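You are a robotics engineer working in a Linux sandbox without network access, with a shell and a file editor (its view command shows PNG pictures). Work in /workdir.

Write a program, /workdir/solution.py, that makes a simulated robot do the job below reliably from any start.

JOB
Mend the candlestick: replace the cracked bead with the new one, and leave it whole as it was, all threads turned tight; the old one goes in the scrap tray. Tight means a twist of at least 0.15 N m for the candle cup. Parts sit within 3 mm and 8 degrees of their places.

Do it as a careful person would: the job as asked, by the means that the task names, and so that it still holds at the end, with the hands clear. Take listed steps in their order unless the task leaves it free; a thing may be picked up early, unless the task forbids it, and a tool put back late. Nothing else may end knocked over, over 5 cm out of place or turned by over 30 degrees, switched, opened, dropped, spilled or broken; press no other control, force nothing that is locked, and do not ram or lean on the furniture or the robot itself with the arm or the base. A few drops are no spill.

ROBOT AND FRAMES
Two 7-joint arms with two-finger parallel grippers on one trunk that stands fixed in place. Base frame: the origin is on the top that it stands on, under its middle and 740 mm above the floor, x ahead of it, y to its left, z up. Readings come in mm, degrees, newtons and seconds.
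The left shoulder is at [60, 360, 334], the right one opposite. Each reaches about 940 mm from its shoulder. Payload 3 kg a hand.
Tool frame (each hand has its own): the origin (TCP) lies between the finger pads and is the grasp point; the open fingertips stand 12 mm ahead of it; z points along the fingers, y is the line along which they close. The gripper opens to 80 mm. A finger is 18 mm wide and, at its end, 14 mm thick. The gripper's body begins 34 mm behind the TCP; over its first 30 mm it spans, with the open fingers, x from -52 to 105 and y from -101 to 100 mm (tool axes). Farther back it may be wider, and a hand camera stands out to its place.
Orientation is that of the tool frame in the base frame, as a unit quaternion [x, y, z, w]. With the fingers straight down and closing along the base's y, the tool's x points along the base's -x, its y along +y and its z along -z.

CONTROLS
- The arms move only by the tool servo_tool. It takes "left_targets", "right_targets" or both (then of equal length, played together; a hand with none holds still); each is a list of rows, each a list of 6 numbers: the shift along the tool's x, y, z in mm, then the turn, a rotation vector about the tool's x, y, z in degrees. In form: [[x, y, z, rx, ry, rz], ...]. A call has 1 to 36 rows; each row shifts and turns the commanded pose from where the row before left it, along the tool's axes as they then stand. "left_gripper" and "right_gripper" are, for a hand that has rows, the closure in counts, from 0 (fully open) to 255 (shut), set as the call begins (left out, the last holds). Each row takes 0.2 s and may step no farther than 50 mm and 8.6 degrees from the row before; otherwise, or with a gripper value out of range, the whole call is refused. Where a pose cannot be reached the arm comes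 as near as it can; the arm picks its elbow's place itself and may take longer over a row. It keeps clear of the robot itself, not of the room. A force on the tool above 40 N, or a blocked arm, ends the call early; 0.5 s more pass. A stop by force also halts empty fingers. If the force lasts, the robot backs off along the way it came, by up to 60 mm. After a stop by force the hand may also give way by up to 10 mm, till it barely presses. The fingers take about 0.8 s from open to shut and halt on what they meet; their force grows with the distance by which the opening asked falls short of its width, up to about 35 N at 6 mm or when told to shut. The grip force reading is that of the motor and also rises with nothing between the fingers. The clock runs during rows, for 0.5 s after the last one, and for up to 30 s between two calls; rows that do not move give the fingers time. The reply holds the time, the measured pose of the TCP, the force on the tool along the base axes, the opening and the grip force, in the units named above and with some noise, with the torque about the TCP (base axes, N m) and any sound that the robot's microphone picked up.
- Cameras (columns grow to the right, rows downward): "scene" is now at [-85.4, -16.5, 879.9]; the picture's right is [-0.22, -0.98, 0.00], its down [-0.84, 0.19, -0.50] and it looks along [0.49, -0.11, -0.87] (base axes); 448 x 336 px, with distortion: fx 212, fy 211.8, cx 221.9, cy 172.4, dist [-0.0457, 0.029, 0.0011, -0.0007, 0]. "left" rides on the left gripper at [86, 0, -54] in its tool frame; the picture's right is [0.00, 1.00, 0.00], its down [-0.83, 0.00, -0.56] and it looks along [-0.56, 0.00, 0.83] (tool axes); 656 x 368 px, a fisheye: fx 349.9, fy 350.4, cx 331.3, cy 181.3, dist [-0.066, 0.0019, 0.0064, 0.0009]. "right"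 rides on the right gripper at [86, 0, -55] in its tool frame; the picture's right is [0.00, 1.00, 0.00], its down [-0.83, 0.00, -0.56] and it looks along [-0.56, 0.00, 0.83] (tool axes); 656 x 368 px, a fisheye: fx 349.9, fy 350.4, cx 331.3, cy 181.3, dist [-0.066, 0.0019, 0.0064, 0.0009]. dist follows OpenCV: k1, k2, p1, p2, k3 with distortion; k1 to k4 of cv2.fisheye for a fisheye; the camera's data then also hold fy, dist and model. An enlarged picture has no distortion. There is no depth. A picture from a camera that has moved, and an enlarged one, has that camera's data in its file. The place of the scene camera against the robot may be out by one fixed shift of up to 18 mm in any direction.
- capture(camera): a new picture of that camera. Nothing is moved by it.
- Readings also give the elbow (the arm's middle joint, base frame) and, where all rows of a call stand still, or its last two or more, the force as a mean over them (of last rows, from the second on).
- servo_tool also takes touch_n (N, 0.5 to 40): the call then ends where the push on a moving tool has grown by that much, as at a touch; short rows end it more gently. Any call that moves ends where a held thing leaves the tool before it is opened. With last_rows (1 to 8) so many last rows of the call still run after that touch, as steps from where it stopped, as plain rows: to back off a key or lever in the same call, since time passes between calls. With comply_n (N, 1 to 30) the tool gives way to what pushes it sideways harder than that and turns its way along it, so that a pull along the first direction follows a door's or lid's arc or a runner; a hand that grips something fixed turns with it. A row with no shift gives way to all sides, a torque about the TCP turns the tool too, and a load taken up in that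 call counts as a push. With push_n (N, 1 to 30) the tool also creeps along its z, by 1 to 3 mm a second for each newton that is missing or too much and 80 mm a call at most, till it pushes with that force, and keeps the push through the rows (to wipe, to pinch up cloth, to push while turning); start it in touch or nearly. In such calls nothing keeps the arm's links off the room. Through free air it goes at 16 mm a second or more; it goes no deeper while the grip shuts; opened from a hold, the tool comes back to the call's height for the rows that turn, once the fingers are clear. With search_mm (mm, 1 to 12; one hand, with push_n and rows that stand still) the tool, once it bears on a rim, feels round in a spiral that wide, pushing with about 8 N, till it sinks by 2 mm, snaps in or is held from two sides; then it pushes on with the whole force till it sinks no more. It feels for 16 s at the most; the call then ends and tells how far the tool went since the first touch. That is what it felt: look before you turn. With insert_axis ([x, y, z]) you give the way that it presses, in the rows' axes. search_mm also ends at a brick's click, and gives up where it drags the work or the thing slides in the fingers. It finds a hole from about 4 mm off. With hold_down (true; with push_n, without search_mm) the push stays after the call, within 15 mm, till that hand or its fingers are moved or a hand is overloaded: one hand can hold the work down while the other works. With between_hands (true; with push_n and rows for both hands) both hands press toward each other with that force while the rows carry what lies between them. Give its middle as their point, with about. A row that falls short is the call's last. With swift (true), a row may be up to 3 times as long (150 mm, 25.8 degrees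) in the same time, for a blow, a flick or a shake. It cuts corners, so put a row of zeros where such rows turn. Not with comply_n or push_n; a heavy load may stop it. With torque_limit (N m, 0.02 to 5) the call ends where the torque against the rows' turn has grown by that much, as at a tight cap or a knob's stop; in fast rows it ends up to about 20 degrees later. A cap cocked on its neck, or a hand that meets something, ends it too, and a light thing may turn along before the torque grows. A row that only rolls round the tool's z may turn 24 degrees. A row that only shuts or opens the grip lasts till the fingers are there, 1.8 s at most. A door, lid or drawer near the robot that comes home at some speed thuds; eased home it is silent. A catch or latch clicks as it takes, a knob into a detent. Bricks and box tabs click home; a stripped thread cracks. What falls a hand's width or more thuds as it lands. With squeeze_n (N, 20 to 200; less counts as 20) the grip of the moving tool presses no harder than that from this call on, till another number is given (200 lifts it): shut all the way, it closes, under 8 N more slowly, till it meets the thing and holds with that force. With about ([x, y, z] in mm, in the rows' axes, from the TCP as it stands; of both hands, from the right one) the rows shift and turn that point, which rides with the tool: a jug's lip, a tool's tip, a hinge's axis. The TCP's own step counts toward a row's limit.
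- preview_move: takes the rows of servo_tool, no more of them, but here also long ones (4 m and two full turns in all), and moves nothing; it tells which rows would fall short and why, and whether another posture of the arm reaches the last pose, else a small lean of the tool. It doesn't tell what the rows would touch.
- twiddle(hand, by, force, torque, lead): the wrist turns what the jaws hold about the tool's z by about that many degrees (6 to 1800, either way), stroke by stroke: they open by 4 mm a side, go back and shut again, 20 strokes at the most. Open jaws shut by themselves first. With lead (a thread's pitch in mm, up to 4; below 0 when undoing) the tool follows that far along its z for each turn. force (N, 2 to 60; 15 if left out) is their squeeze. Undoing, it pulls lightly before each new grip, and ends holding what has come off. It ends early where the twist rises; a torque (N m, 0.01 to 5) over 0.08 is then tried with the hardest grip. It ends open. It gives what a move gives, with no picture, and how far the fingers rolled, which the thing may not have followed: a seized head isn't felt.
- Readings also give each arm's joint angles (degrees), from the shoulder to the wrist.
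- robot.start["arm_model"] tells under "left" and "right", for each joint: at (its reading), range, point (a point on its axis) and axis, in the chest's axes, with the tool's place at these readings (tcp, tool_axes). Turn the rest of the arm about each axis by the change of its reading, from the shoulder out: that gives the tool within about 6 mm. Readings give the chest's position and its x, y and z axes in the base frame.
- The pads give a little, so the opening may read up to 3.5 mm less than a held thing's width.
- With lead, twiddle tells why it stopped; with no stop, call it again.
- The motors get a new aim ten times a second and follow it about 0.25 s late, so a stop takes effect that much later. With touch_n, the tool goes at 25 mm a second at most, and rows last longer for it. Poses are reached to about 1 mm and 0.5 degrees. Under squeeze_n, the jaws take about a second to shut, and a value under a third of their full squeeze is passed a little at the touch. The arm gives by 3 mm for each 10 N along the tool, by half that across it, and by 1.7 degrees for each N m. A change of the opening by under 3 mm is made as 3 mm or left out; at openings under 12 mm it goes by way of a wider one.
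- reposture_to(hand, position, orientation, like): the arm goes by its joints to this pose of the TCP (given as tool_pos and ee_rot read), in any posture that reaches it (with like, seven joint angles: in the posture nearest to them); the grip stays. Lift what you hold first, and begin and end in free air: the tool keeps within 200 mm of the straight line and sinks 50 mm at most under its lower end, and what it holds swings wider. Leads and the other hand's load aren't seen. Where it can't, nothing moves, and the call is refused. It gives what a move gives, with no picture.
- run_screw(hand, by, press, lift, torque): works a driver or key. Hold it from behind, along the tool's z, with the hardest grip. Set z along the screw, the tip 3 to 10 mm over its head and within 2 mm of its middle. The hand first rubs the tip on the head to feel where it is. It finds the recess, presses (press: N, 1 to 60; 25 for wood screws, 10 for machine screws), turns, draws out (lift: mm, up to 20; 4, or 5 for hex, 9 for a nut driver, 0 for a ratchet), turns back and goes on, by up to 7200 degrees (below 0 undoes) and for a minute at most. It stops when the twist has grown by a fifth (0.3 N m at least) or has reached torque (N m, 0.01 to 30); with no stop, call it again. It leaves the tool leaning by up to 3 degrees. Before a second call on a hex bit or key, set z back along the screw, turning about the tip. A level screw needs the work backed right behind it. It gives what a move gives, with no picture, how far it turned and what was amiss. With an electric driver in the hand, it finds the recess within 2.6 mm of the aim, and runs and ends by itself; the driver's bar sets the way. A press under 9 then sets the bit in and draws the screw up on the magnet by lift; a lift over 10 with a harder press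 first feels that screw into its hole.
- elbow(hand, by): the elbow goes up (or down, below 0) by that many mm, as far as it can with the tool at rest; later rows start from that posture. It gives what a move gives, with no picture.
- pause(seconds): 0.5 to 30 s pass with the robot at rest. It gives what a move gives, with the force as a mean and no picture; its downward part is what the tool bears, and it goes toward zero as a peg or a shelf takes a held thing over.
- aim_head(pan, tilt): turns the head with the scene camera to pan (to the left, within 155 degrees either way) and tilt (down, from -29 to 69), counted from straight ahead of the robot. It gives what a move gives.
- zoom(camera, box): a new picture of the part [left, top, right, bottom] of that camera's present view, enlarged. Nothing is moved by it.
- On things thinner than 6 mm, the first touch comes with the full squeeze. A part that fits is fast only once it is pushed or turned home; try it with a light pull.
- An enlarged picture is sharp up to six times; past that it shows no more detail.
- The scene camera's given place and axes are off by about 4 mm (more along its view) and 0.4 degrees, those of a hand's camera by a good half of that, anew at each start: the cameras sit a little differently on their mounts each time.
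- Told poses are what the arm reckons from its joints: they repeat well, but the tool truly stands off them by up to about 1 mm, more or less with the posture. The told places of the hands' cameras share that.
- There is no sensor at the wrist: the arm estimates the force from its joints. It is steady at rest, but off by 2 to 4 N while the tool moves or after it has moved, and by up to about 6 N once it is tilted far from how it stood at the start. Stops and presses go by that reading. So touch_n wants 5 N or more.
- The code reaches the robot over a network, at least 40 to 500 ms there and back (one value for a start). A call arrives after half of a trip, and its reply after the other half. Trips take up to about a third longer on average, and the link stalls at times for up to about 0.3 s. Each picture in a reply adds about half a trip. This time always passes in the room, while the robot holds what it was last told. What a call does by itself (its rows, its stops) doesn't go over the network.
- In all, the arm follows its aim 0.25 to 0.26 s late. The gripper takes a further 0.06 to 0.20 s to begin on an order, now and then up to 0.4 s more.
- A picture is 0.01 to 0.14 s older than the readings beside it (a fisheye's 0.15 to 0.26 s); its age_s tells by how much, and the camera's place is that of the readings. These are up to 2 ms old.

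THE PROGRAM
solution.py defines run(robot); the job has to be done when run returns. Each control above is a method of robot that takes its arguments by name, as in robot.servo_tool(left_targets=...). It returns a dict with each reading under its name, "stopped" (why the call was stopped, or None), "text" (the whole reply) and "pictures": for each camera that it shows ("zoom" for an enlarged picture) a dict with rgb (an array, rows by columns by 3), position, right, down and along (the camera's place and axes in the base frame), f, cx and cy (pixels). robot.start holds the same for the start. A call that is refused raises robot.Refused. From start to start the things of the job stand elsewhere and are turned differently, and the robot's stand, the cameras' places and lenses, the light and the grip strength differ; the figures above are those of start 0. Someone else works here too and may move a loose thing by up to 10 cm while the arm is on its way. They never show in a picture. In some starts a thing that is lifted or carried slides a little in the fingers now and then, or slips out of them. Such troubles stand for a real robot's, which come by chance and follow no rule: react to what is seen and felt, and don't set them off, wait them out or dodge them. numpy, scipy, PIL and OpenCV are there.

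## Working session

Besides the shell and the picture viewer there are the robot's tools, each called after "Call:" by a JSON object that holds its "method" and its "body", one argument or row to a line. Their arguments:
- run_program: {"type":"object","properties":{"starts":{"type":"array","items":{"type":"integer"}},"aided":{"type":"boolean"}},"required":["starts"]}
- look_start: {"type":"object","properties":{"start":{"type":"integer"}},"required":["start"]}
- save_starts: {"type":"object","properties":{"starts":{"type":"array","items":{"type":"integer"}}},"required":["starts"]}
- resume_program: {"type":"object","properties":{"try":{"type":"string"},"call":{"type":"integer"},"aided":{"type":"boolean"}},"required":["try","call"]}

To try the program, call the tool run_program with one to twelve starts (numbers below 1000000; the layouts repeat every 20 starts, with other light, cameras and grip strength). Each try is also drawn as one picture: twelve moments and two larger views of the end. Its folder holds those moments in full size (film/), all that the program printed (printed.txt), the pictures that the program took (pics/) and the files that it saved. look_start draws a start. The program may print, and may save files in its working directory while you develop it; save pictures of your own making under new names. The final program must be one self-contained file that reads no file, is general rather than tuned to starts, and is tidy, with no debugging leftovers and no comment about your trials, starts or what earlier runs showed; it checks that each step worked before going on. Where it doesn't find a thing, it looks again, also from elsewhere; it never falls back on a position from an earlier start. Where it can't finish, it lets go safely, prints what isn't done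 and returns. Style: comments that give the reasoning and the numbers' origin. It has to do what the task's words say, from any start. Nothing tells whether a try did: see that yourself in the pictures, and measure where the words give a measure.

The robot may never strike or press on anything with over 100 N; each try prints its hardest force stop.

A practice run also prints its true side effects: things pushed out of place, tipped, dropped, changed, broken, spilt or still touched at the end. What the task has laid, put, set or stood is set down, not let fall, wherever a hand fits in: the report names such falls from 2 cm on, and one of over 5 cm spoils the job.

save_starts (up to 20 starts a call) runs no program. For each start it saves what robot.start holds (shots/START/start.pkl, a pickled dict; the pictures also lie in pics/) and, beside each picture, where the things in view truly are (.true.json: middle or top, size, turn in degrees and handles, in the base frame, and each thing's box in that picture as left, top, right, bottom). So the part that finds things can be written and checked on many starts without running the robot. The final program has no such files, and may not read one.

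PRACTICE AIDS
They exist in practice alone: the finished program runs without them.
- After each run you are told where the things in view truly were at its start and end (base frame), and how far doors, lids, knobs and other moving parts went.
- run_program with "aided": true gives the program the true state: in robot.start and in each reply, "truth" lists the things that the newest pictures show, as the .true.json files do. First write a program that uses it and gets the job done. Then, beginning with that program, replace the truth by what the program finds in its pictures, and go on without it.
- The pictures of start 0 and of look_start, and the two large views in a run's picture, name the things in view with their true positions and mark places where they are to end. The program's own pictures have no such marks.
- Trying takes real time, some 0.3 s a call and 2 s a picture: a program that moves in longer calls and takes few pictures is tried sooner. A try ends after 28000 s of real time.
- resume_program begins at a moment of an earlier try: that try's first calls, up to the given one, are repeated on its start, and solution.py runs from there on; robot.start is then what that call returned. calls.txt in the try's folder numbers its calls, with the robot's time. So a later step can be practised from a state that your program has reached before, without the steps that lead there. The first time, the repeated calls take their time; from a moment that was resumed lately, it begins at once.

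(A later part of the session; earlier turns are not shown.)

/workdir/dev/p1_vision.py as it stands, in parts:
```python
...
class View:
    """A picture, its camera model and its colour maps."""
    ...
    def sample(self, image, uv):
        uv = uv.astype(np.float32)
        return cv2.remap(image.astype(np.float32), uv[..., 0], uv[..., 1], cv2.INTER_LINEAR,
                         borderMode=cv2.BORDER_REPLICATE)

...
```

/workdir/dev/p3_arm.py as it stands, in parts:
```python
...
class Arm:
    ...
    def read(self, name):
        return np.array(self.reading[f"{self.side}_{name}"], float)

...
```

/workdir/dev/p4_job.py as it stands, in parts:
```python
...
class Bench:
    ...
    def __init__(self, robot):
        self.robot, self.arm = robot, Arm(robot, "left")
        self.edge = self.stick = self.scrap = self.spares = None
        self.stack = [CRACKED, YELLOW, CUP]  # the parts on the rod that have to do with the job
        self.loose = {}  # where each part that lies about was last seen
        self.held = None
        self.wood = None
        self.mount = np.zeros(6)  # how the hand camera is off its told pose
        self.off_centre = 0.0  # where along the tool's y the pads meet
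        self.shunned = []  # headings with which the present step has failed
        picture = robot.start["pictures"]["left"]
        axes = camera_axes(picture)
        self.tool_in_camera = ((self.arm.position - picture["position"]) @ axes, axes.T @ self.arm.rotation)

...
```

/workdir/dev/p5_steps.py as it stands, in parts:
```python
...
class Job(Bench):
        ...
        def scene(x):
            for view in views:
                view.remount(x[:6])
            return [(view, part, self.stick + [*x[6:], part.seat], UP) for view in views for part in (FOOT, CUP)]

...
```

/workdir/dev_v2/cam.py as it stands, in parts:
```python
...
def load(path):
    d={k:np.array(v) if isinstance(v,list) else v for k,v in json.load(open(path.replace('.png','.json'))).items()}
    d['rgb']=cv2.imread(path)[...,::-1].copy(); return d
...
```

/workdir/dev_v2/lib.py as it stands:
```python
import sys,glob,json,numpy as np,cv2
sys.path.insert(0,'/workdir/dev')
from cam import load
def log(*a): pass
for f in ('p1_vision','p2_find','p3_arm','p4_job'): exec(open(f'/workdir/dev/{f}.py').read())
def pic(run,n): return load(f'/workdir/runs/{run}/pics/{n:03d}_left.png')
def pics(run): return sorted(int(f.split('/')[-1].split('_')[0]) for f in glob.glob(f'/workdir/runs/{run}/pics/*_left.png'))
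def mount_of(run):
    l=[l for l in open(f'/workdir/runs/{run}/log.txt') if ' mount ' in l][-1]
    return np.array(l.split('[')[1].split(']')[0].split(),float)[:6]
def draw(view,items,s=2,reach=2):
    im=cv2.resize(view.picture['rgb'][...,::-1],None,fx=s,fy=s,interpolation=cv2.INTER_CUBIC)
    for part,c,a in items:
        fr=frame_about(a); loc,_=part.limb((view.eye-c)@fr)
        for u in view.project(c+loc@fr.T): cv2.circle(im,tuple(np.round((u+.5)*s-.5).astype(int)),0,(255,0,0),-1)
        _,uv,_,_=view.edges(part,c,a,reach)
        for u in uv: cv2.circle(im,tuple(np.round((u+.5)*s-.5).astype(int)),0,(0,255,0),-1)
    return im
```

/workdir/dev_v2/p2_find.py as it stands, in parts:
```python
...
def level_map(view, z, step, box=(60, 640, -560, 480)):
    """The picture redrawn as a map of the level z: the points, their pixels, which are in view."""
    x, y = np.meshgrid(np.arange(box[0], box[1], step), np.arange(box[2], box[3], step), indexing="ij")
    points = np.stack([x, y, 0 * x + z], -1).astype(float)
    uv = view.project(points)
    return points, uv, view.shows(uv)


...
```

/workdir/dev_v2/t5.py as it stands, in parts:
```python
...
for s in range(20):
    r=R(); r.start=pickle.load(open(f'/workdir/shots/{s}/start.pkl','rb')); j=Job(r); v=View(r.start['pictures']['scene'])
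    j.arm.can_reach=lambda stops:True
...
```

```bash
cd /workdir/runs; for s in 19; do echo "=== $s"; cat 016_start$s/log.txt | grep -v "veto\| clasp \| step \| stroke " | cut -c1-300 | head -75; done
```

```text
=== 19
2 0 survey 560.00 [251.06 -80.31 0.00] [[372.00 208.00 0.00] 72] [[292.00 -328.00 0.00] 102] [284.95 -324.01 20.00] || F[254,-100,70]y37 C[254,-100,149]y37 Y[254,-100,118]y37 K[254,-100,90]y37 N[278,-341,20]y100
4 3.5 plan [251.06 -80.31 195.00] 31.83 30.00 -0.00 [18.40 -4.10 7.20 126.90 0.60 57.20 25.30] || F[254,-100,70]y37 C[254,-100,149]y37 Y[254,-100,118]y37 K[254,-100,90]y37 N[278,-341,20]y100
7 6.7 plan [257.27 -98.76 195.00] 32.00 30.00 -0.00 [38.00 0.80 28.60 140.40 -1.00 38.90 30.60] || F[254,-100,70]y37 C[254,-100,149]y37 Y[254,-100,118]y37 K[254,-100,90]y37 N[278,-341,20]y100
19 17.2 mount [-2.26 -0.25 -0.47 0.12 -0.06 -0.01 2.84 0.10] [0.79 0.77 0.81 0.73 0.80 0.75 0.82 0.80] || F[254,-100,70]y37 C[254,-100,149]y37 Y[254,-100,118]y37 K[254,-100,90]y37 N[278,-341,20]y100
20 17.2 plan [254.84 -100.42 195.00] 31.97 -180.00 -0.00 [27.80 10.00 38.90 137.30 -10.90 35.40 -171.40] || F[254,-100,70]y37 C[254,-100,149]y37 Y[254,-100,118]y37 K[254,-100,90]y37 N[278,-341,20]y100
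22 18.9 on_rod cup [-0.04 -0.01 149.06] 0.74 || F[254,-100,70]y37 C[254,-100,149]y37 Y[254,-100,118]y37 K[254,-100,90]y37 N[278,-341,20]y100
27 22.8 on_rod cup [0.01 -0.02 148.94] 0.80 || F[254,-100,70]y37 C[254,-100,149]y37 Y[254,-100,118]y37 K[254,-100,90]y37 N[278,-341,20]y100
37 36.7 on_rod cup [-0.01 -0.03 149.62] 0.80 || F[255,-100,70]y37 C[255,-100,150]y-52 Y[255,-100,118]y37 K[255,-100,90]y37 N[278,-341,20]y100
50 54.1 on_rod cup [-0.03 -0.05 150.54] 0.79 || F[255,-100,70]y37 C[255,-100,150]y-142 Y[255,-100,118]y38 K[255,-100,90]y38 N[278,-341,20]y100
58 66.0 on_rod cup [-0.03 -0.05 151.37] 0.80 || F[255,-100,70]y37 C[255,-100,151]y128 Y[255,-100,118]y38 K[255,-100,90]y38 N[278,-341,20]y100
68 80.0 on_rod cup [0.00 -0.03 152.15] 0.79 || F[255,-100,70]y37 C[255,-100,152]y38 Y[255,-100,118]y38 K[255,-100,90]y38 N[278,-341,20]y100
78 94.0 on_rod cup [-0.03 -0.04 152.76] 0.81 || F[255,-100,70]y37 C[255,-100,153]y-52 Y[255,-100,118]y38 K[255,-100,90]y38 N[278,-341,20]y100
88 108.2 on_rod cup [0.02 -0.02 153.50] 0.83 || F[256,-100,70]y38 C[256,-100,153]y-142 Y[256,-100,118]y38 K[256,-100,90]y38 N[278,-341,20]y100
98 122.3 on_rod cup [-0.04 -0.04 154.14] 0.83 || F[256,-100,70]y38 C[256,-100,154]y128 Y[256,-100,118]y38 K[256,-100,90]y38 N[278,-341,20]y100
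107 133.7 on_rod yellow bead [0.40 -0.38 121.03] 0.63 || F[256,-101,73]y38 C[256,-100,158]y38 Y[256,-100,121]y39 K[256,-100,93]y39 N[278,-341,20]y100
107 133.7 pull 3.30 121.03 [0.20 0.50 -6.40] || F[256,-101,73]y38 C[256,-100,158]y38 Y[256,-100,121]y39 K[256,-100,93]y39 N[278,-341,20]y100
111 139.9 on_rod cup [-0.01 -0.03 154.91] 0.83 || F[256,-101,70]y38 C[256,-101,155]y38 Y[256,-101,118]y39 K[256,-101,90]y39 N[278,-341,20]y100
118 149.6 on_rod yellow bead [-0.07 -0.19 117.72] 0.64 || F[256,-101,70]y38 C[256,-101,161]y-52 Y[256,-101,118]y39 K[256,-101,90]y39 N[278,-341,20]y100
118 149.6 pull 5.80 117.72 [1.20 -0.20 -2.10] || F[256,-101,70]y38 C[256,-101,161]y-52 Y[256,-101,118]y39 K[256,-101,90]y39 N[278,-341,20]y100
120 151.3 held cup [[-0.01 -0.14 11.40] [-0.02 0.11] 0.69] [[-0.47 -0.12 11.72] [1.39 0.01] 0.68] || F[256,-101,70]y38 C[256,-101,183]y-52 Y[256,-101,118]y39 K[256,-101,90]y39 N[278,-341,20]y100
121 151.3 plan [290.00 30.00 19.00] 48.00 90.00 0.02 [69.20 3.90 -2.20 136.20 0.20 40.00 90.00] || F[256,-101,70]y38 C[256,-101,183]y-52 Y[256,-101,118]y39 K[256,-101,90]y39 N[278,-341,20]y100
123 154.7 held cup [[-0.01 -0.14 11.37] [-0.02 0.11] 0.68] [[-0.44 -0.10 11.70] [1.22 -0.05] 0.68] || F[256,-101,70]y38 C[290,30,64]y-40 Y[256,-101,118]y39 K[256,-101,90]y39 N[278,-341,20]y100
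124 157.6 lowered [-0.51 0.19 3.90] [0.70 -0.20 -0.10] || F[256,-101,70]y38 C[290,30,23]y-40 Y[256,-101,118]y39 K[256,-101,90]y39 N[278,-341,20]y100
125 159.7 lowered [0.09 -0.71 0.70] [0.50 -0.60 0.20] || F[256,-101,70]y38 C[290,30,19]y-40 Y[256,-101,118]y39 K[256,-101,90]y39 N[278,-341,20]y100
128 163.0 plan [290.01 29.31 195.00] 47.99 90.00 -0.00 [63.50 -11.50 -8.70 154.60 -2.60 37.10 92.00] || F[256,-101,70]y38 C[290,30,19]y-40 Y[256,-101,118]y39 K[256,-101,90]y39 N[278,-341,20]y100
130 164.2 sight cup [290.01 28.91 18.97] [0.00 0.00 1.00] 0.99 || F[256,-101,70]y38 C[290,30,19]y-40 Y[256,-101,118]y39 K[256,-101,90]y39 N[278,-341,20]y100
131 164.2 plan [256.51 -101.09 195.00] 31.99 90.00 -0.00 [63.30 -11.50 -8.50 154.50 -3.20 37.00 92.00] || F[256,-101,70]y38 C[290,30,19]y-40 Y[256,-101,118]y39 K[256,-101,90]y39 N[278,-341,20]y100
134 166.6 plan [256.55 -101.09 118.00] 48.00 90.00 -0.00 [68.50 3.90 -1.40 136.20 0.00 40.00 90.00] || F[256,-101,70]y38 C[290,30,19]y-40 Y[256,-101,118]y39 K[256,-101,90]y39 N[278,-341,20]y100
142 177.0 held yellow bead [[-0.38 -0.10 1.51] [-0.14 0.09] 0.89] [[-0.49 -0.12 1.54] [1.24 0.98] 0.87] || F[256,-101,70]y38 C[290,30,19]y-40 Y[256,-101,174]y44t2 K[256,-101,90]y39 N[278,-341,20]y100
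143 177.0 plan [360.00 -190.00 12.00] 47.40 75.00 0.14 [70.30 6.20 -3.30 136.70 0.50 37.30 89.70] || F[256,-101,70]y38 C[290,30,19]y-40 Y[256,-101,174]y44t2 K[256,-101,90]y39 N[278,-341,20]y100
145 180.5 held yellow bead [[-0.38 -0.09 1.58] [-0.14 0.09] 0.83] [[-0.21 -0.29 1.38] [1.20 2.37] 0.86] || F[256,-101,70]y38 C[290,30,19]y-40 Y[359,-190,56]y35t1 K[256,-101,90]y39 N[278,-341,20]y100
146 183.4 lowered [0.39 0.10 4.41] [0.60 -0.40 1.60] || F[256,-101,70]y38 C[290,30,19]y-40 Y[360,-190,17]y35t2 K[256,-101,90]y39 N[278,-341,20]y100
147 185.6 lowered [-0.11 -0.10 0.01] [0.90 0.20 1.40] || F[256,-101,70]y38 C[290,30,19]y-40 Y[359,-190,12]y35t2 K[256,-101,90]y39 N[278,-341,20]y100
150 188.9 plan [359.89 -190.11 195.00] 48.00 75.00 -0.00 [65.20 22.40 -4.10 109.30 1.90 48.10 73.70] || F[256,-101,70]y38 C[290,30,19]y-40 Y[360,-190,12]y35 K[256,-101,90]y39 N[278,-341,20]y100
152 190.1 sight yellow bead [359.67 -190.59 11.99] [0.00 0.00 1.00] 1.00 || F[256,-101,70]y38 C[290,30,19]y-40 Y[360,-190,12]y35 K[256,-101,90]y39 N[278,-341,20]y100
153 190.1 plan [256.52 -101.28 195.00] 31.99 75.00 -0.00 [65.10 22.50 -4.00 109.10 2.10 48.60 73.50] || F[256,-101,70]y38 C[290,30,19]y-40 Y[360,-190,12]y35 K[256,-101,90]y39 N[278,-341,20]y100
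156 192.4 plan [256.27 -100.91 90.00] 47.99 75.00 -50.00 [68.10 3.90 -1.10 136.10 -0.40 40.00 75.60] || F[256,-101,70]y38 C[290,30,19]y-40 Y[360,-190,12]y35 K[256,-101,90]y39 N[278,-341,20]y100
162 203.2 held cracked bead [[-0.44 -0.26 4.00] [43.91 0.19] 0.66] [[-2.50 -0.15 6.18] [43.91 0.19] 0.78] || F[256,-101,70]y38 C[290,30,19]y-40 Y[360,-190,12]y35 K[255,-101,177]y31 N[278,-341,20]y100
164 204.5 plan [372.00 208.00 195.00] 47.38 75.00 -0.00 [53.20 18.10 -1.00 119.40 43.20 77.70 37.00] || F[256,-101,70]y38 C[290,30,19]y-40 Y[360,-190,12]y35 K[256,-101,192]y31 N[278,-341,20]y100
167 207.9 plan [368.00 192.00 20.00] 41.78 45.00 -35.00 [29.70 -21.70 -4.10 164.50 -2.70 37.20 77.40] || F[256,-101,70]y38 C[290,30,19]y-40 Y[360,-190,12]y35 K[370,208,191]y82t51 N[278,-341,20]y100
169 211.6 held cracked bead [[-2.50 -0.15 6.16] [43.91 0.19] 0.79] [[-2.26 -0.16 5.97] [43.91 0.19] 0.79] || F[256,-101,70]y38 C[290,30,19]y-40 Y[360,-190,12]y35 K[367,192,70]y39t15 N[278,-341,20]y100
170 214.6 lowered [-0.28 0.13 3.59] [-0.10 0.50 1.40] || F[256,-101,70]y38 C[290,30,19]y-40 Y[360,-190,12]y35 K[367,192,28]y39t15 N[278,-341,20]y100
171 217.0 lowered [-0.38 0.23 -2.81] [0.10 0.50 0.70] || F[256,-101,70]y38 C[290,30,19]y-40 Y[360,-190,12]y35 K[366,192,22]y40t15 N[278,-341,20]y100
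174 220.5 plan [367.62 192.23 195.00] 48.00 45.00 -0.00 [40.80 -4.20 -22.10 144.40 19.30 70.10 24.20] || F[256,-101,70]y38 C[290,30,19]y-40 Y[360,-190,12]y35 K[373,193,20]y39 N[278,-341,20]y100
176 222.5 sight cracked bead [372.56 192.79 19.93] [0.00 0.00 1.00] 0.82 || F[256,-101,70]y38 C[290,30,19]y-40 Y[360,-190,12]y35 K[373,193,20]y39 N[278,-341,20]y100
177 222.5 plan [284.95 -324.01 195.00] 45.98 45.00 -0.00 [38.20 -20.70 -10.80 163.40 -6.10 37.40 49.40] || F[256,-101,70]y38 C[290,30,19]y-40 Y[360,-190,12]y35 K[373,193,20]y39 N[278,-341,20]y100
179 226.8 sight new bead [278.12 -340.63 19.93] [0.00 0.00 1.00] 1.00 || F[256,-101,70]y38 C[290,30,19]y-40 Y[360,-190,12]y35 K[373,193,20]y39 N[278,-341,20]y100
180 226.8 plan [278.12 -340.63 19.93] 26.85 60.00 -0.00 [64.90 38.30 9.20 83.30 -7.00 58.70 48.60] || F[256,-101,70]y38 C[290,30,19]y-40 Y[360,-190,12]y35 K[373,193,20]y39 N[278,-341,20]y100
182 229.2 pick new bead [278.75 -340.85 18.77] [0.00 0.00 1.00] 1.00 || F[256,-101,70]y38 C[290,30,19]y-40 Y[360,-190,12]y35 K[373,193,20]y39 N[278,-341,20]y100
184 233.3 pick new bead [278.74 -340.96 18.79] [0.00 0.00 1.00] 0.50 || F[256,-101,70]y38 C[290,30,19]y-40 Y[360,-190,12]y35 K[373,193,20]y39 N[278,-341,20]y100
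188 237.0 plan [256.25 -101.11 195.00] 32.00 60.00 -0.00 [68.20 57.40 5.80 76.30 -6.40 46.60 63.10] || F[256,-101,70]y38 C[290,30,19]y-40 Y[360,-190,12]y35 K[373,193,20]y39 N[278,-340,20]y100
190 241.2 held new bead [[0.24 -0.18 5.52] [0.09 -0.24] 0.92] [[0.64 -0.20 5.17] [0.09 -0.24] 0.92] || F[256,-101,70]y38 C[290,30,19]y-40 Y[360,-190,12]y35 K[373,193,20]y39 N[254,-102,191]y106t1
191 241.2 plan [256.40 -101.10 100.00] 47.99 60.00 -0.09 [59.90 3.90 7.20 135.90 -1.10 40.60 61.00] || F[256,-101,70]y38 C[290,30,19]y-40 Y[360,-190,12]y35 K[373,193,20]y39 N[254,-102,191]y106t1
193 242.9 held new bead [[0.25 -0.19 5.53] [0.09 -0.24] 0.93] [[0.66 -0.21 5.18] [0.09 -0.24] 0.93] || F[256,-101,70]y38 C[290,30,19]y-40 Y[360,-190,12]y35 K[373,193,20]y39 N[256,-101,162]y106
196 250.1 thread [0.27 0.11 101.98] 101.97 None || F[256,-101,70]y38 C[290,30,19]y-40 Y[360,-190,12]y35 K[373,193,20]y39 N[256,-101,103]y106
199 251.4 plan [256.74 -101.06 195.00] 32.00 60.00 -0.00 [59.40 15.40 7.00 137.20 -3.00 27.60 61.90] || F[256,-101,70]y38 C[290,30,19]y-40 Y[360,-190,12]y35 K[373,193,20]y39 N[255,-101,90]y106
201 253.0 on_rod new bead [-0.40 -0.49 88.82] 0.96 || F[256,-101,70]y38 C[290,30,19]y-40 Y[360,-190,12]y35 K[373,193,20]y39 N[255,-101,90]y106
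202 253.0 plan [359.67 -190.59 195.00] 48.00 60.00 -0.00 [58.60 3.80 8.30 136.30 -0.90 39.80 60.70] || F[256,-101,70]y38 C[290,30,19]y-40 Y[360,-190,12]y35 K[373,193,20]y39 N[255,-101,90]y106
204 255.1 sight yellow bead [360.05 -190.61 11.99] [0.00 0.00 1.00] 1.00 || F[256,-101,70]y38 C[290,30,19]y-40 Y[360,-190,12]y35 K[373,193,20]y39 N[255,-101,90]y106
205 255.1 plan [360.05 -190.61 11.99] 48.00 60.00 -0.00 [59.60 22.40 2.10 109.00 -1.50 48.50 60.90] || F[256,-101,70]y38 C[290,30,19]y-40 Y[360,-190,12]y35 K[373,193,20]y39 N[255,-101,90]y106
207 257.2 pick yellow bead [360.38 -190.47 10.86] [0.00 0.00 1.00] 1.00 || F[256,-101,70]y38 C[290,30,19]y-40 Y[360,-190,12]y35 K[373,193,20]y39 N[255,-101,90]y106
209 261.4 pick yellow bead [360.28 -190.49 11.45] [0.00 0.00 1.00] 0.70 || F[256,-101,70]y38 C[290,30,19]y-40 Y[360,-190,12]y35 K[373,193,20]y39 N[255,-101,90]y106
212 264.8 !! servo_tool [stopped in row 1 (left hand): the force on the tool passed its limit at 40 N (the readings are from after the stop); the commanded pose is now the measured one] [59.50 42.70 1.80 107.20 -2.40 30.20 61.40] || F[256,-101,70]y38 C[290,30,19]y-40 Y[360,-190,12]y34 K[373,193,20]y
213 264.8 plan [256.27 -101.04 195.00] 31.99 60.00 -0.00 [59.50 42.70 1.80 107.20 -2.40 30.20 61.40] || F[256,-101,70]y38 C[290,30,19]y-40 Y[360,-190,12]y34 K[373,193,20]y39 N[255,-101,90]y106
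215 268.3 held yellow bead [[0.41 -0.14 0.95] [-0.00 0.00] 0.00] [[0.41 -0.14 0.95] [-0.00 0.00] 0.00] || F[256,-101,70]y38 C[290,30,19]y-40 Y[360,-190,12]y34 K[373,193,20]y39 N[255,-101,90]y106
215 268.3 SETBACK Setback('the yellow bead is not to be seen in the fingers') || F[256,-101,70]y38 C[290,30,19]y-40 Y[360,-190,12]y34 K[373,193,20]y39 N[255,-101,90]y106
216 268.3 plan [256.39 -100.92 195.00] 30.21 15.00 -0.00 [60.20 3.80 6.70 136.50 -0.50 39.50 60.20] || F[256,-101,70]y38 C[290,30,19]y-40 Y[360,-190,12]y34 K[373,193,20]y39 N[255,-101,90]y106
219 270.8 plan [320.00 -220.00 12.00] 46.80 -15.00 -0.00 [57.70 4.00 9.30 136.10 -1.20 40.20 15.90] || F[256,-101,70]y38 C[290,30,19]y-40 Y[360,-190,12]y34 K[373,193,20]y39 N[255,-101,90]y106
221 274.1 held yellow bead [[0.41 -0.14 0.95] [-0.00 -0.00] 0.00] [[3.87 -0.60 1.26] [0.29 -0.16] 0.02] || F[256,-101,70]y38 C[290,30,19]y-40 Y[360,-190,12]y34 K[373,193,20]y39 N[255,-101,90]y106
221 274.1 SETBACK Setback('the yellow bead is not to be seen in the fingers') || F[256,-101,70]y38 C[290,30,19]y-40 Y[360,-190,12]y34 K[373,193,20]y39 N[255,-101,90]y106
223 278.0 plan [256.21 -100.90 195.00] 30.19 -60.00 -0.00 [56.10 24.10 10.50 106.80 -5.60 49.80 -11.30] || F[256,-101,70]y38 C[290,30,19]y-40 Y[360,-190,12]y34 K[373,193,20]y39 N[255,-101,90]y106
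226 280.2 plan [350.00 -200.00 12.00] 47.41 -75.00 -0.00 [48.30 4.00 18.50 136.40 -2.30 39.70 -58.40] || F[256,-101,70]y38 C[290,30,19]y-40 Y[360,-190,12]y34 K[373,193,20]y39 N[255,-101,90]y106
228 283.5 held yellow bead [[0.41 -0.14 0.95] [-0.00 0.01] 0.00] [[-3.10 -0.20 -3.97] [-1.74 -2.35] 0.01] || F[256,-101,70]y38 C[290,30,19]y-40 Y[360,-190,12]y34 K[373,193,20]y39 N[255,-101,90]y106
228 283.5 SETBACK Setback('the yellow bead is not to be seen in the fingers') || F[256,-101,70]y38 C[290,30,19]y-40 Y[360,-190,12]y34 K[373,193,20]y39 N[255,-101,90]y106
230 287.5 plan [256.33 -101.11 195.00] 30.20 -120.00 -0.00 [47.60 24.00 16.40 107.90 -8.70 49.40 -69.30] || F[256,-101,70]y38 C[290,30,19]y-40 Y[360,-190,12]y34 K[373,193,20]y39 N[255,-101,90]y106
```

```bash
cd /workdir/runs/016_start19; sed -n 205,222p calls.txt | cut -c1-500; grep " clasp " log.txt | sed 's/||.*//' | tail -5; tail -30 log.txt | cut -c1-250; cat printed.txt | tail -8; ls pics | tr '\n' ' '
```

```text
205 255.8 s preview_move
206 257.2 s servo_tool
207 257.4 s capture
208 261.4 s servo_tool
209 261.6 s capture
210 262.8 s servo_tool
211 263.8 s servo_tool
212 264.8 s servo_tool
213 265.0 s preview_move
214 268.3 s servo_tool
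215 268.4 s capture
216 268.7 s preview_move
217 270.8 s servo_tool
218 270.9 s capture
219 271.2 s preview_move
220 274.1 s servo_tool
221 274.2 s capture
222 278.0 s servo_tool
113 143.0 clasp 26.40 
140 175.0 clasp 32.00 
160 200.5 clasp 34.40 
187 237.0 clasp 35.20 
212 264.8 clasp 44.00 
315 420.3 SETBACK Setback('the yellow bead is not to be seen in the fingers') || F[256,-101,70]y38 C[290,30,19]y-40 Y[360,-190,12]y34 K[373,193,20]y39 N[255,-101,90]y106
317 424.4 plan [256.52 -100.96 195.00] 15.98 -120.00 -0.00 [37.50 27.00 26.50 105.20 -11.50 52.50 -113.80] || F[256,-101,70]y38 C[290,30,19]y-40 Y[360,-190,12]y34 K[373,193,20]y39 N[255,-101,90]y106
320 426.7 plan [320.00 -220.00 12.00] 22.19 -165.00 3.06 [34.20 4.60 32.60 136.20 -3.90 40.00 -116.90] || F[256,-101,70]y38 C[290,30,19]y-40 Y[360,-190,12]y34 K[373,193,20]y39 N[255,-101,90]y106
322 430.4 held yellow bead [[-7.93 -0.72 -6.61] [-3.06 -0.30] 0.03] [[-6.44 -0.83 -4.83] [-2.31 -1.69] 0.03] || F[256,-101,70]y38 C[290,30,19]y-40 Y[360,-190,12]y34 K[373,193,20]y39 N[255,-101,90]y106
322 430.4 SETBACK Setback('the yellow bead is not to be seen in the fingers') || F[256,-101,70]y38 C[290,30,19]y-40 Y[360,-190,12]y34 K[373,193,20]y39 N[255,-101,90]y106
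324 434.6 plan [256.43 -100.73 195.00] 14.19 -120.00 -0.00 [37.60 30.00 31.90 102.00 -17.80 56.30 -154.40] || F[256,-101,70]y38 C[290,30,19]y-40 Y[360,-190,12]y34 K[373,193,20]y39 N[255,-101,90]y106
327 436.9 plan [320.00 -220.00 12.00] 20.41 -30.00 3.06 [34.50 4.70 32.20 136.30 -3.70 39.80 -117.20] || F[256,-101,70]y38 C[290,30,19]y-40 Y[360,-190,12]y34 K[373,193,20]y39 N[255,-101,90]y106
329 441.8 held yellow bead [[-7.93 -0.76 -6.47] [-3.06 -0.30] 0.04] [[-11.18 -1.83 -10.09] [16.68 -4.96] 0.45] || F[256,-101,70]y38 C[290,30,19]y-40 Y[360,-190,12]y34 K[373,193,20]y39 N[255,-101,90]y106
330 444.7 lowered [0.39 0.02 9.90] [-0.20 -1.00 2.10] || F[256,-101,70]y38 C[290,30,19]y-40 Y[361,-186,12]y33 K[373,193,20]y39 N[255,-101,90]y106
331 445.8 lowered [0.49 0.02 9.90] [-0.40 -0.40 1.80] || F[256,-101,70]y38 C[290,30,19]y-40 Y[361,-186,12]y33 K[373,193,20]y39 N[255,-101,90]y106
332 447.3 lowered [0.69 0.02 9.80] [-0.20 -0.60 0.80] || F[256,-101,70]y38 C[290,30,19]y-40 Y[361,-186,12]y33 K[373,193,20]y39 N[255,-101,90]y106
332 447.3 SETBACK Setback('something is under the yellow bead') || F[256,-101,70]y38 C[290,30,19]y-40 Y[361,-186,12]y33 K[373,193,20]y39 N[255,-101,90]y106
334 451.9 plan [256.32 -100.71 195.00] 12.42 -120.00 -0.00 [47.60 22.40 18.40 111.40 -7.60 44.90 -25.90] || F[256,-101,70]y38 C[290,30,19]y-40 Y[361,-186,12]y33 K[373,193,20]y39 N[255,-101,90]y106
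337 455.4 plan [320.00 -220.00 12.00] 21.21 90.00 -16.99 [32.60 4.70 34.20 136.20 -3.70 39.90 -117.40] || F[256,-101,70]y38 C[290,30,19]y-40 Y[361,-186,12]y33 K[373,193,20]y39 N[255,-101,90]y106
339 463.2 held yellow bead [[-11.18 -1.39 -10.14] [16.68 -4.96] 0.06] [[-7.22 -0.92 -13.70] [13.19 -2.65] 0.22] || F[256,-101,70]y38 C[290,30,19]y-40 Y[361,-186,12]y33 K[373,193,20]y39 N[255,-101,90]y106
339 463.2 SETBACK Setback('the yellow bead is not to be seen in the fingers') || F[256,-101,70]y38 C[290,30,19]y-40 Y[361,-186,12]y33 K[373,193,20]y39 N[255,-101,90]y106
341 467.4 plan [256.36 -100.91 195.00] 7.96 90.00 -0.00 [52.60 24.70 12.00 106.60 15.30 51.10 77.60] || F[256,-101,70]y38 C[290,30,19]y-40 Y[361,-186,12]y33 K[373,193,20]y39 N[255,-101,90]y106
344 469.4 plan [350.00 -200.00 12.00] 23.40 75.00 -16.99 [57.40 3.60 9.60 136.70 -0.90 39.40 90.70] || F[256,-101,70]y38 C[290,30,19]y-40 Y[361,-186,12]y33 K[373,193,20]y39 N[255,-101,90]y106
346 473.0 held yellow bead [[-11.18 -1.83 -10.09] [16.68 -4.95] 0.00] [[-3.31 -2.15 6.58] [14.52 -4.27] 0.18] || F[256,-101,70]y38 C[290,30,19]y-40 Y[361,-186,12]y33 K[373,193,20]y39 N[255,-101,90]y106
346 473.0 SETBACK Setback('the yellow bead is not to be seen in the fingers') || F[256,-101,70]y38 C[290,30,19]y-40 Y[361,-186,12]y33 K[373,193,20]y39 N[255,-101,90]y106
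348 477.1 plan [256.33 -101.01 195.00] 8.16 -120.00 -0.00 [50.70 25.30 10.30 104.70 14.00 56.80 64.20] || F[256,-101,70]y38 C[290,30,19]y-40 Y[361,-186,12]y33 K[373,193,20]y39 N[255,-101,90]y106
351 483.2 plan [320.00 -220.00 12.00] 14.20 -165.00 -16.99 [33.50 4.40 33.30 136.60 -3.70 39.30 -117.40] || F[256,-101,70]y38 C[290,30,19]y-40 Y[361,-186,12]y33 K[373,193,20]y39 N[255,-101,90]y106
353 486.9 held yellow bead [[-11.18 -1.83 -10.09] [16.68 -4.95] 0.00] [[-11.18 -1.83 -10.09] [16.68 -4.95] 0.00] || F[256,-101,70]y38 C[290,30,19]y-40 Y[361,-186,12]y33 K[373,193,20]y39 N[255,-101,90]y106
353 486.9 SETBACK Setback('the yellow bead is not to be seen in the fingers') || F[256,-101,70]y38 C[290,30,19]y-40 Y[361,-186,12]y33 K[373,193,20]y39 N[255,-101,90]y106
355 491.0 plan [256.63 -100.76 195.00] 14.19 -120.00 -0.00 [36.90 24.00 29.60 116.00 -31.50 29.70 -142.40] || F[256,-101,70]y38 C[290,30,19]y-40 Y[361,-186,12]y33 K[373,193,20]y39 N[255,-101,90]y106
358 493.2 plan [320.00 -220.00 12.00] 12.42 -30.00 -16.99 [33.60 4.70 33.20 136.20 -3.70 40.00 -117.00] || F[256,-101,70]y38 C[290,30,19]y-40 Y[361,-186,12]y33 K[373,193,20]y39 N[255,-101,90]y106
360 498.1 held yellow bead [[-11.18 -1.83 -10.09] [16.68 -4.96] 0.00] [[-11.18 -1.83 -10.09] [16.68 -4.96] 0.00] || F[256,-101,70]y38 C[290,30,19]y-40 Y[361,-186,12]y33 K[373,193,20]y39 N[255,-101,90]y106
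360 498.1 SETBACK Setback('the yellow bead is not to be seen in the fingers') || F[256,-101,70]y38 C[290,30,19]y-40 Y[361,-186,12]y33 K[373,193,20]y39 N[255,-101,90]y106
361 498.1 plan [320.00 -220.00 12.00] 15.96 -30.00 -16.99 [54.70 44.60 14.40 94.60 -21.60 58.80 -15.70] || F[256,-101,70]y38 C[290,30,19]y-40 Y[361,-186,12]y33 K[373,193,20]y39 N[255,-101,90]y106
363 499.6 held yellow bead [[-11.18 -1.83 -10.09] [16.68 -4.96] 0.00] [[-11.18 -1.83 -10.09] [16.68 -4.96] 0.00] || F[256,-101,70]y38 C[290,30,19]y-40 Y[361,-186,12]y33 K[373,193,20]y39 N[255,-101,90]y106
Setback: the yellow bead is not to be seen in the fingers
Setback: something is under the yellow bead
Setback: the yellow bead is not to be seen in the fingers
Setback: the yellow bead is not to be seen in the fingers
Setback: the yellow bead is not to be seen in the fingers
Setback: the yellow bead is not to be seen in the fingers
Stopped, since too much has gone wrong. Not done: the yellow bead is not on the rod; the cup is not on the rod; the cup is not tight.
cpu 8.9
000_left.json 000_left.png 000_right.json 000_right.png 000_scene.json 000_scene.png 001_scene.json 001_scene.png 002_zoom.json 002_zoom.png 007_left.json 007_left.png 010_left.json 010_left.png 014_left.json 014_left.png 017_left.json 017_left.png 019_left.json 019_left.png 021_left.json 021_left.png 025_left.json 025_left.png 030_left.json 030_left.png 043_left.json 043_left.png 059_left.json 059_left.png 070_left.json 070_left.png 082_left.json 082_left.png 095_left.json 095_left.png 107_left.json 107_left.png 118_left.json 118_left.png 129_left.json 129_left.png 134_left.json 134_left.png 142_left.json 142_left.png 144_left.json 144_left.png 147_left.json 147_left.png 155_left.json 155_left.png 159_left.json 159_left.png 162_left.json 162_left.png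 169_left.json 169_left.png 172_left.json 172_left.png 180_left.json 180_left.png 183_left.json 183_left.png 186_left.json 186_left.png 191_left.json 191_left.png 195_left.json 195_left.png 199_left.json 199_left.png 206_left.json 206_left.png 210_left.json 210_left.png 213_left.json 213_left.png 215_left.json 215_left.png 222_left.json 222_left.png 225_left.json 225_left.png 230_left.json 230_left.png 234_left.json 234_left.png 237_left.json 237_left.png 240_left.json 240_left.png 242_left.json 242_left.png 249_left.json 249_left.png 252_left.json 252_left.png 255_left.json 255_left.png 260_left.json 260_left.png 263_left.json 263_left.png 267_left.json 267_left.png 271_left.json 271_left.png 275_left.json 275_left.png 278_left.json 278_left.png 282_left.json 282_left.png 286_left.json 286_left.png 293_left.json 293_left.png 297_left.json 297_left.png 301_left.json 301_left.png 304_left.json 304_left.png 308_left.json 308_left.png 312_left.json 312_left.png 316_left.json 316_left.png 319_left.json 319_left.png 324_left.json 324_left.png 327_left.json 327_left.png 331_left.json 331_left.png 334_left.json 334_left.png 339_left.json 339_left.png 342_left.json 342_left.png 346_left.json 346_left.png 349_left.json 349_left.png 354_left.json 354_left.png 357_left.json 357_left.png 361_left.json 361_left.png 364_left.json 364_left.png 369_left.json 369_left.png 372_left.json 372_left.png 379_left.json 379_left.png 383_left.json 383_left.png 387_left.json 387_left.png 390_left.json 390_left.png 394_left.json 394_left.png 397_left.json 397_left.png 402_left.json 402_left.png 405_left.json 405_left.png 408_left.json 408_left.png 
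```

```bash
cd /workdir; cat > dev/fk.py <<'EOF'
import pickle,numpy as np,re,glob
from scipy.spatial.transform import Rotation
def turn(v): return Rotation.from_rotvec(v,degrees=True).as_matrix()
S=pickle.load(open('/workdir/shots/16/start.pkl','rb')); M=S['arm_model']['left']; chest=np.array(S['chest position'])
def fk(q):
    P=np.array(M['point']+[M['tcp']],float); A=np.array(M['axis'],float)
    for i in range(7):
        R=turn(A[i]*(q[i]-M['at'][i]))
        P[i+1:]=P[i]+(P[i+1:]-P[i])@R.T; A[i+1:]=A[i+1:]@R.T
    return P+chest,A
if __name__=='__main__':
    np.set_printoptions(precision=0,suppress=True,linewidth=200)
    print(M); print(S['left_elbow'], fk(S['left_joint angles'])[0])
    for n,q in (('16b',[61.2,-37,-27.9,173.8,-19,46.1,73.8]),('16b',[65.3,-36.6,-24,173.5,-21,42.8,33]),('16b',[82.2,-36.5,-40.2,172.7,-36.2,46.3,-123.4]),('17b',[42.3,-29.3,-11.3,170.3,-7.2,39.2,79.9]),('17ok',[42.5,-30.6,-12.7,170.8,-10.8,39.5,37.6]),('17ok',[44.2,-28.4,-15.5,169,-11.5,39,38.2]),('19ok',[29.7,-21.7,-4.1,164.5,-2.7,37.2,77.4])):
        P,A=fk(q)
        # the forearm's back end: on joint 5's axis, level with the elbow
        back=P[4]+A[4]*((P[3]-P[4])@A[4])
        print(n,'elbow',P[3],'back',back,'wrist',P[5],'tcp',P[7])
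EOF
python3 dev/fk.py; python3 - <<'EOF'
import json,glob
d=json.load(open(glob.glob('/workdir/shots/16/pics/*scene.true.json')[0]))
print(json.dumps(d)[:3000])
EOF
for s in 4 5 6 7 8 9 10 11 12 16 17 19; do grep " survey " runs/016_start$s/log.txt | sed 's/||.*//'; done
```

```text
{'at': [36.0, 0.96, 5.06, 110.5, -0.1, 68.52, 41.06], 'range': [[-164.0, 164.0], [-99.0, 99.0], [-164.0, 164.0], [6.0, 174.0], [-164.0, 164.0], [-33.0, 179.0], [-209.0, 119.0]], 'point': [[60.0, 360.0, 0.0], [60.0, 360.0, 0.0], [64.3, 356.9, 316.0], [126.5, 302.7, 314.6], [418.7, 48.1, 251.0], [418.7, 48.1, 251.0], [485.1, -9.7, 144.0]], 'axis': [[0.0, 0.0, -1.0], [0.5877, 0.8091, 0.0], [-0.0135, 0.0098, -0.9999], [0.6567, 0.7541, -0.0015], [-0.7015, 0.6116, 0.3657], [0.6572, 0.7537, 0.0001], [-0.0004, 0.0003, 1.0]], 'slides': [False, False, False, False, False, False, False], 'tcp': [485.1, -9.8, 44.0], 'tool_axes': [[-1.0, 0.0004, -0.0004], [0.0004, 1.0, -0.0003], [0.0004, -0.0003, -1.0]]}
[126.0, 303.1, 649.0] [[ 60. 360. 334.]
 [ 60. 360. 334.]
 [ 64. 357. 650.]
 [127. 303. 649.]
 [419.  48. 585.]
 [419.  48. 585.]
 [485. -10. 478.]
 [485. -10. 378.]]
16b elbow [ 30. 494. 630.] back [ 89. 467. 681.] wrist [231. 249. 398.] tcp [265. 181. 187.]
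16b elbow [ 37. 490. 633.] back [ 90. 455. 685.] wrist [215. 227. 402.] tcp [256. 150. 195.]
16b elbow [ 94. 503. 626.] back [152. 467. 671.] wrist [218. 217. 387.] tcp [239. 147. 175.]
17b elbow [  9. 429. 649.] back [ 66. 398. 700.] wrist [252. 246. 401.] tcp [318. 189. 194.]
17ok elbow [  5. 435. 647.] back [ 62. 407. 699.] wrist [252. 252. 403.] tcp [321. 196. 196.]
17ok elbow [ 18. 432. 650.] back [ 77. 405. 701.] wrist [263. 251. 403.] tcp [331. 194. 196.]
19ok elbow [ 28. 385. 658.] back [ 88. 358. 708.] wrist [293. 249. 402.] tcp [370. 208. 195.]
{"time_s": 0.0, "things": [{"name": "candlestick foot", "centre": [174.0, -131.0, 70.0], "size": [84.0, 84.0, 139.0], "yaw": 139.0, "tilt": 0, "foot_top_z": [0.0, 139.0], "box": [250, 207, 269, 227]}, {"name": "large teal bead", "centre": [174.0, -131.0, 41.0], "size": [42.0, 42.0, 34.0], "yaw": 139.0, "tilt": 0, "foot_top_z": [24.0, 58.0], "box": [256, 211, 266, 219]}, {"name": "large cream bead", "centre": [174.0, -131.0, 66.0], "size": [31.0, 31.0, 16.0], "yaw": 139.0, "tilt": 0, "foot_top_z": [58.0, 74.0]}, {"name": "new bead", "centre": [329.0, -274.0, 20.0], "size": [40.0, 40.0, 32.0], "yaw": 103.0, "tilt": 0, "foot_top_z": [4.0, 36.0], "box": [286, 181, 295, 189]}, {"name": "large yellow bead", "centre": [174.0, -131.0, 118.0], "size": [35.0, 35.0, 24.0], "yaw": 139.0, "tilt": 0, "foot_top_z": [106.0, 130.0]}, {"name": "candle cup", "centre": [174.0, -131.0, 149.0], "size": [42.0, 42.0, 38.0], "yaw": 139.0, "tilt": 0, "foot_top_z": [130.0, 168.0], "box": [260, 200, 271, 211]}, {"name": "cracked bead", "centre": [174.0, -131.0, 90.0], "size": [38.0, 38.0, 32.0], "yaw": 139.0, "tilt": 0, "foot_top_z": [74.0, 106.0], "box": [258, 207, 268, 216]}, {"name": "scrap", "top": [266.0, 207.0, 4.0], "size": [124.0, 104.0], "yaw":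 120.0}, {"name": "spares tray", "centre": [329.0, -274.0, 11.0], "size": [130.0, 110.0, 22.0], "yaw": 103.0, "tilt": 0, "foot_top_z": [0.0, 22.0], "box": [274, 173, 307, 199]}]}
2 0 survey 444.00 [261.26 -28.01 0.00] [[216.00 180.00 0.00] 90] [[256.00 -344.00 0.00] 66] [246.77 -349.90 20.00] 
2 0 survey 564.00 [221.22 -69.46 0.00] [[372.00 160.00 0.00] 102] [[336.00 -316.00 0.00] 84] [331.12 -314.72 20.00] 
2 0 survey 508.00 [204.06 -40.33 0.00] [[236.00 236.00 0.00] 60] [[248.00 -228.00 0.00] 108] [241.83 -224.84 20.00] 
2 0 survey 572.00 [291.11 -101.52 0.00] [[300.00 148.00 0.00] 78] [[392.00 -312.00 0.00] 12] [389.13 -318.89 20.00] 
2 0 survey 564.00 [241.49 -142.23 0.00] [[360.00 136.00 0.00] 54] [[364.00 -328.00 0.00] 12] [360.81 -336.20 20.00] 
2 0 survey 548.00 [315.72 -55.80 0.00] [[288.00 120.00 0.00] 90] [[292.00 -368.00 0.00] 108] [287.82 -363.91 20.00] 
2 0 survey 496.00 [170.13 -2.84 0.00] [[328.00 184.00 0.00] 66] [[300.00 -296.00 0.00] 6] [298.12 -304.33 20.00] 
2 0 survey 568.00 [388.16 -103.28 0.00] [[332.00 212.00 0.00] 84] [[328.00 -280.00 0.00] 96] [322.81 -280.26 20.00] 
2 0 survey 556.00 [216.34 -195.89 0.00] [[308.00 120.00 0.00] 96] [[292.00 -368.00 0.00] 114] [287.21 -365.49 20.00] 
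2 0 survey 504.00 [169.32 -132.52 0.00] [[272.00 204.00 0.00] 120] [[336.00 -284.00 0.00] 102] [333.49 -280.03 20.00] 
2 0 survey 544.00 [205.11 -211.58 0.00] [[320.00 196.00 0.00] 120] [[384.00 -300.00 0.00] 114] [380.41 -296.15 20.00] 
2 0 survey 560.00 [251.06 -80.31 0.00] [[372.00 208.00 0.00] 72] [[292.00 -328.00 0.00] 102] [284.95 -324.01 20.00] 
```

View /workdir/runs/016_start16/film.png

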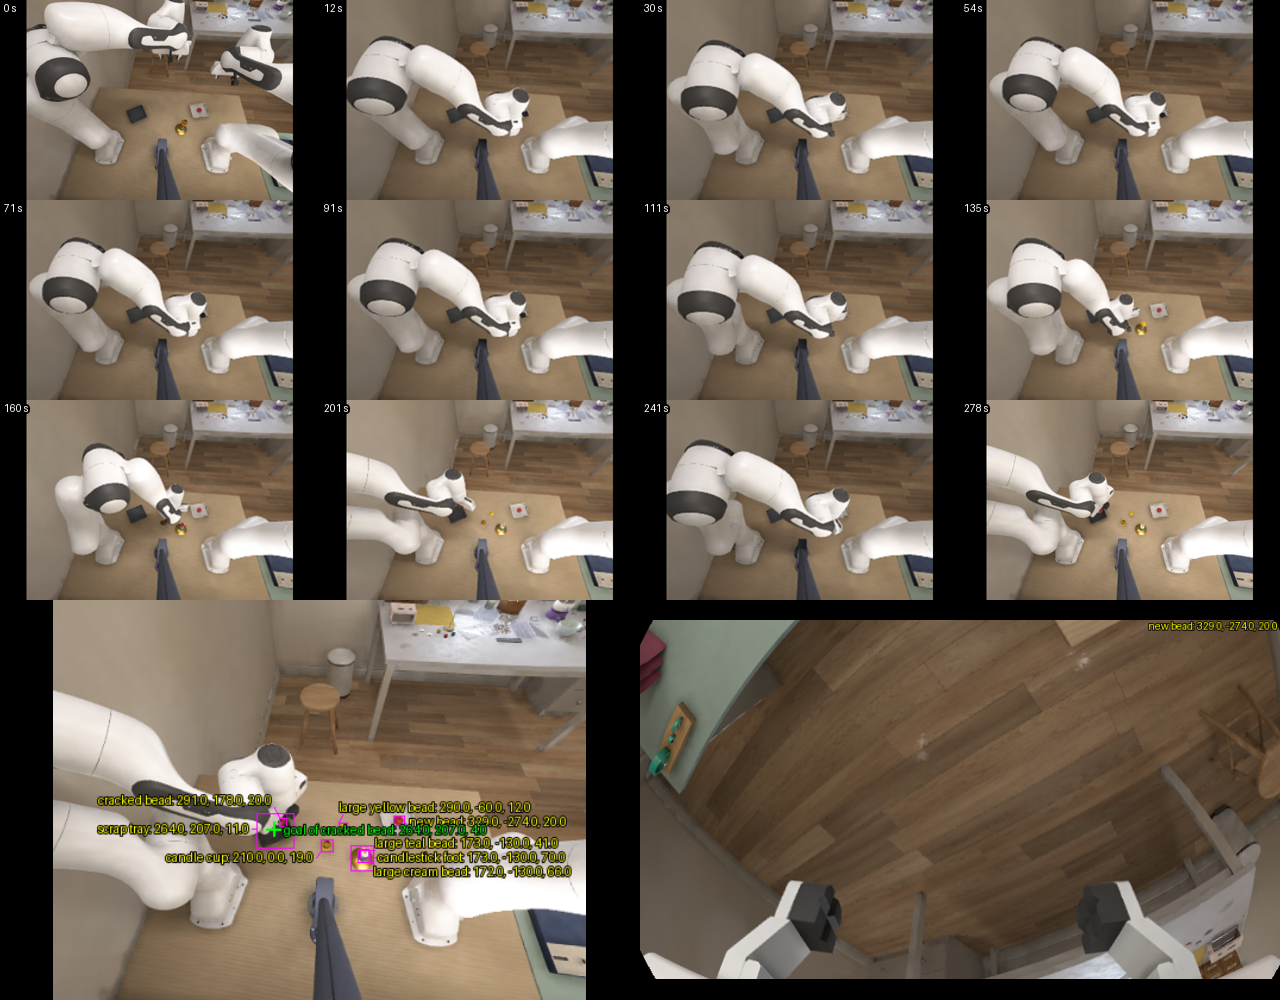

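```bash
cd /workdir; cat > dev/t_wall.py <<'EOF'
exec(open('/workdir/dev/lib.py').read())
ims=[]
for s in range(20):
    S=pickle.load(open(f'/workdir/shots/{s}/start.pkl','rb'))
    v=View(S['pictures']['scene'])
    pts,uv,seen=level_map(v,0,4,(-300,700,100,900))
    im=v.sample(v.picture['rgb'],uv)*seen[...,None]
    im=np.ascontiguousarray(im[::-1,::-1,::-1].astype(np.uint8))
    for y in (500,600,700): cv2.line(im,((900-y)//4,0),((900-y)//4,8),(0,0,255),1); cv2.line(im,((900-y)//4,240),((900-y)//4,250),(0,0,255),1)
    cv2.putText(im,str(s),(150,20),0,0.6,(255,255,255),2)
    ims.append(im)
cv2.imwrite('/workdir/pics/wall.png',np.vstack([np.hstack(ims[i:i+5]) for i in range(0,20,5)]))
EOF
python3 dev/t_wall.py; cat runs/016_start17/calls.txt | sed -n 175,184p; ls runs/016_start17
```

```text
175 256.3 s servo_tool
176 256.7 s preview_move
177 261.7 s servo_tool
178 262.2 s preview_move
179 266.4 s servo_tool
180 266.8 s capture
181 267.4 s preview_move
182 271.6 s servo_tool
183 271.9 s capture
184 272.6 s preview_move
calls.txt
film
film.png
log.txt
pics
printed.txt
solution.py
```

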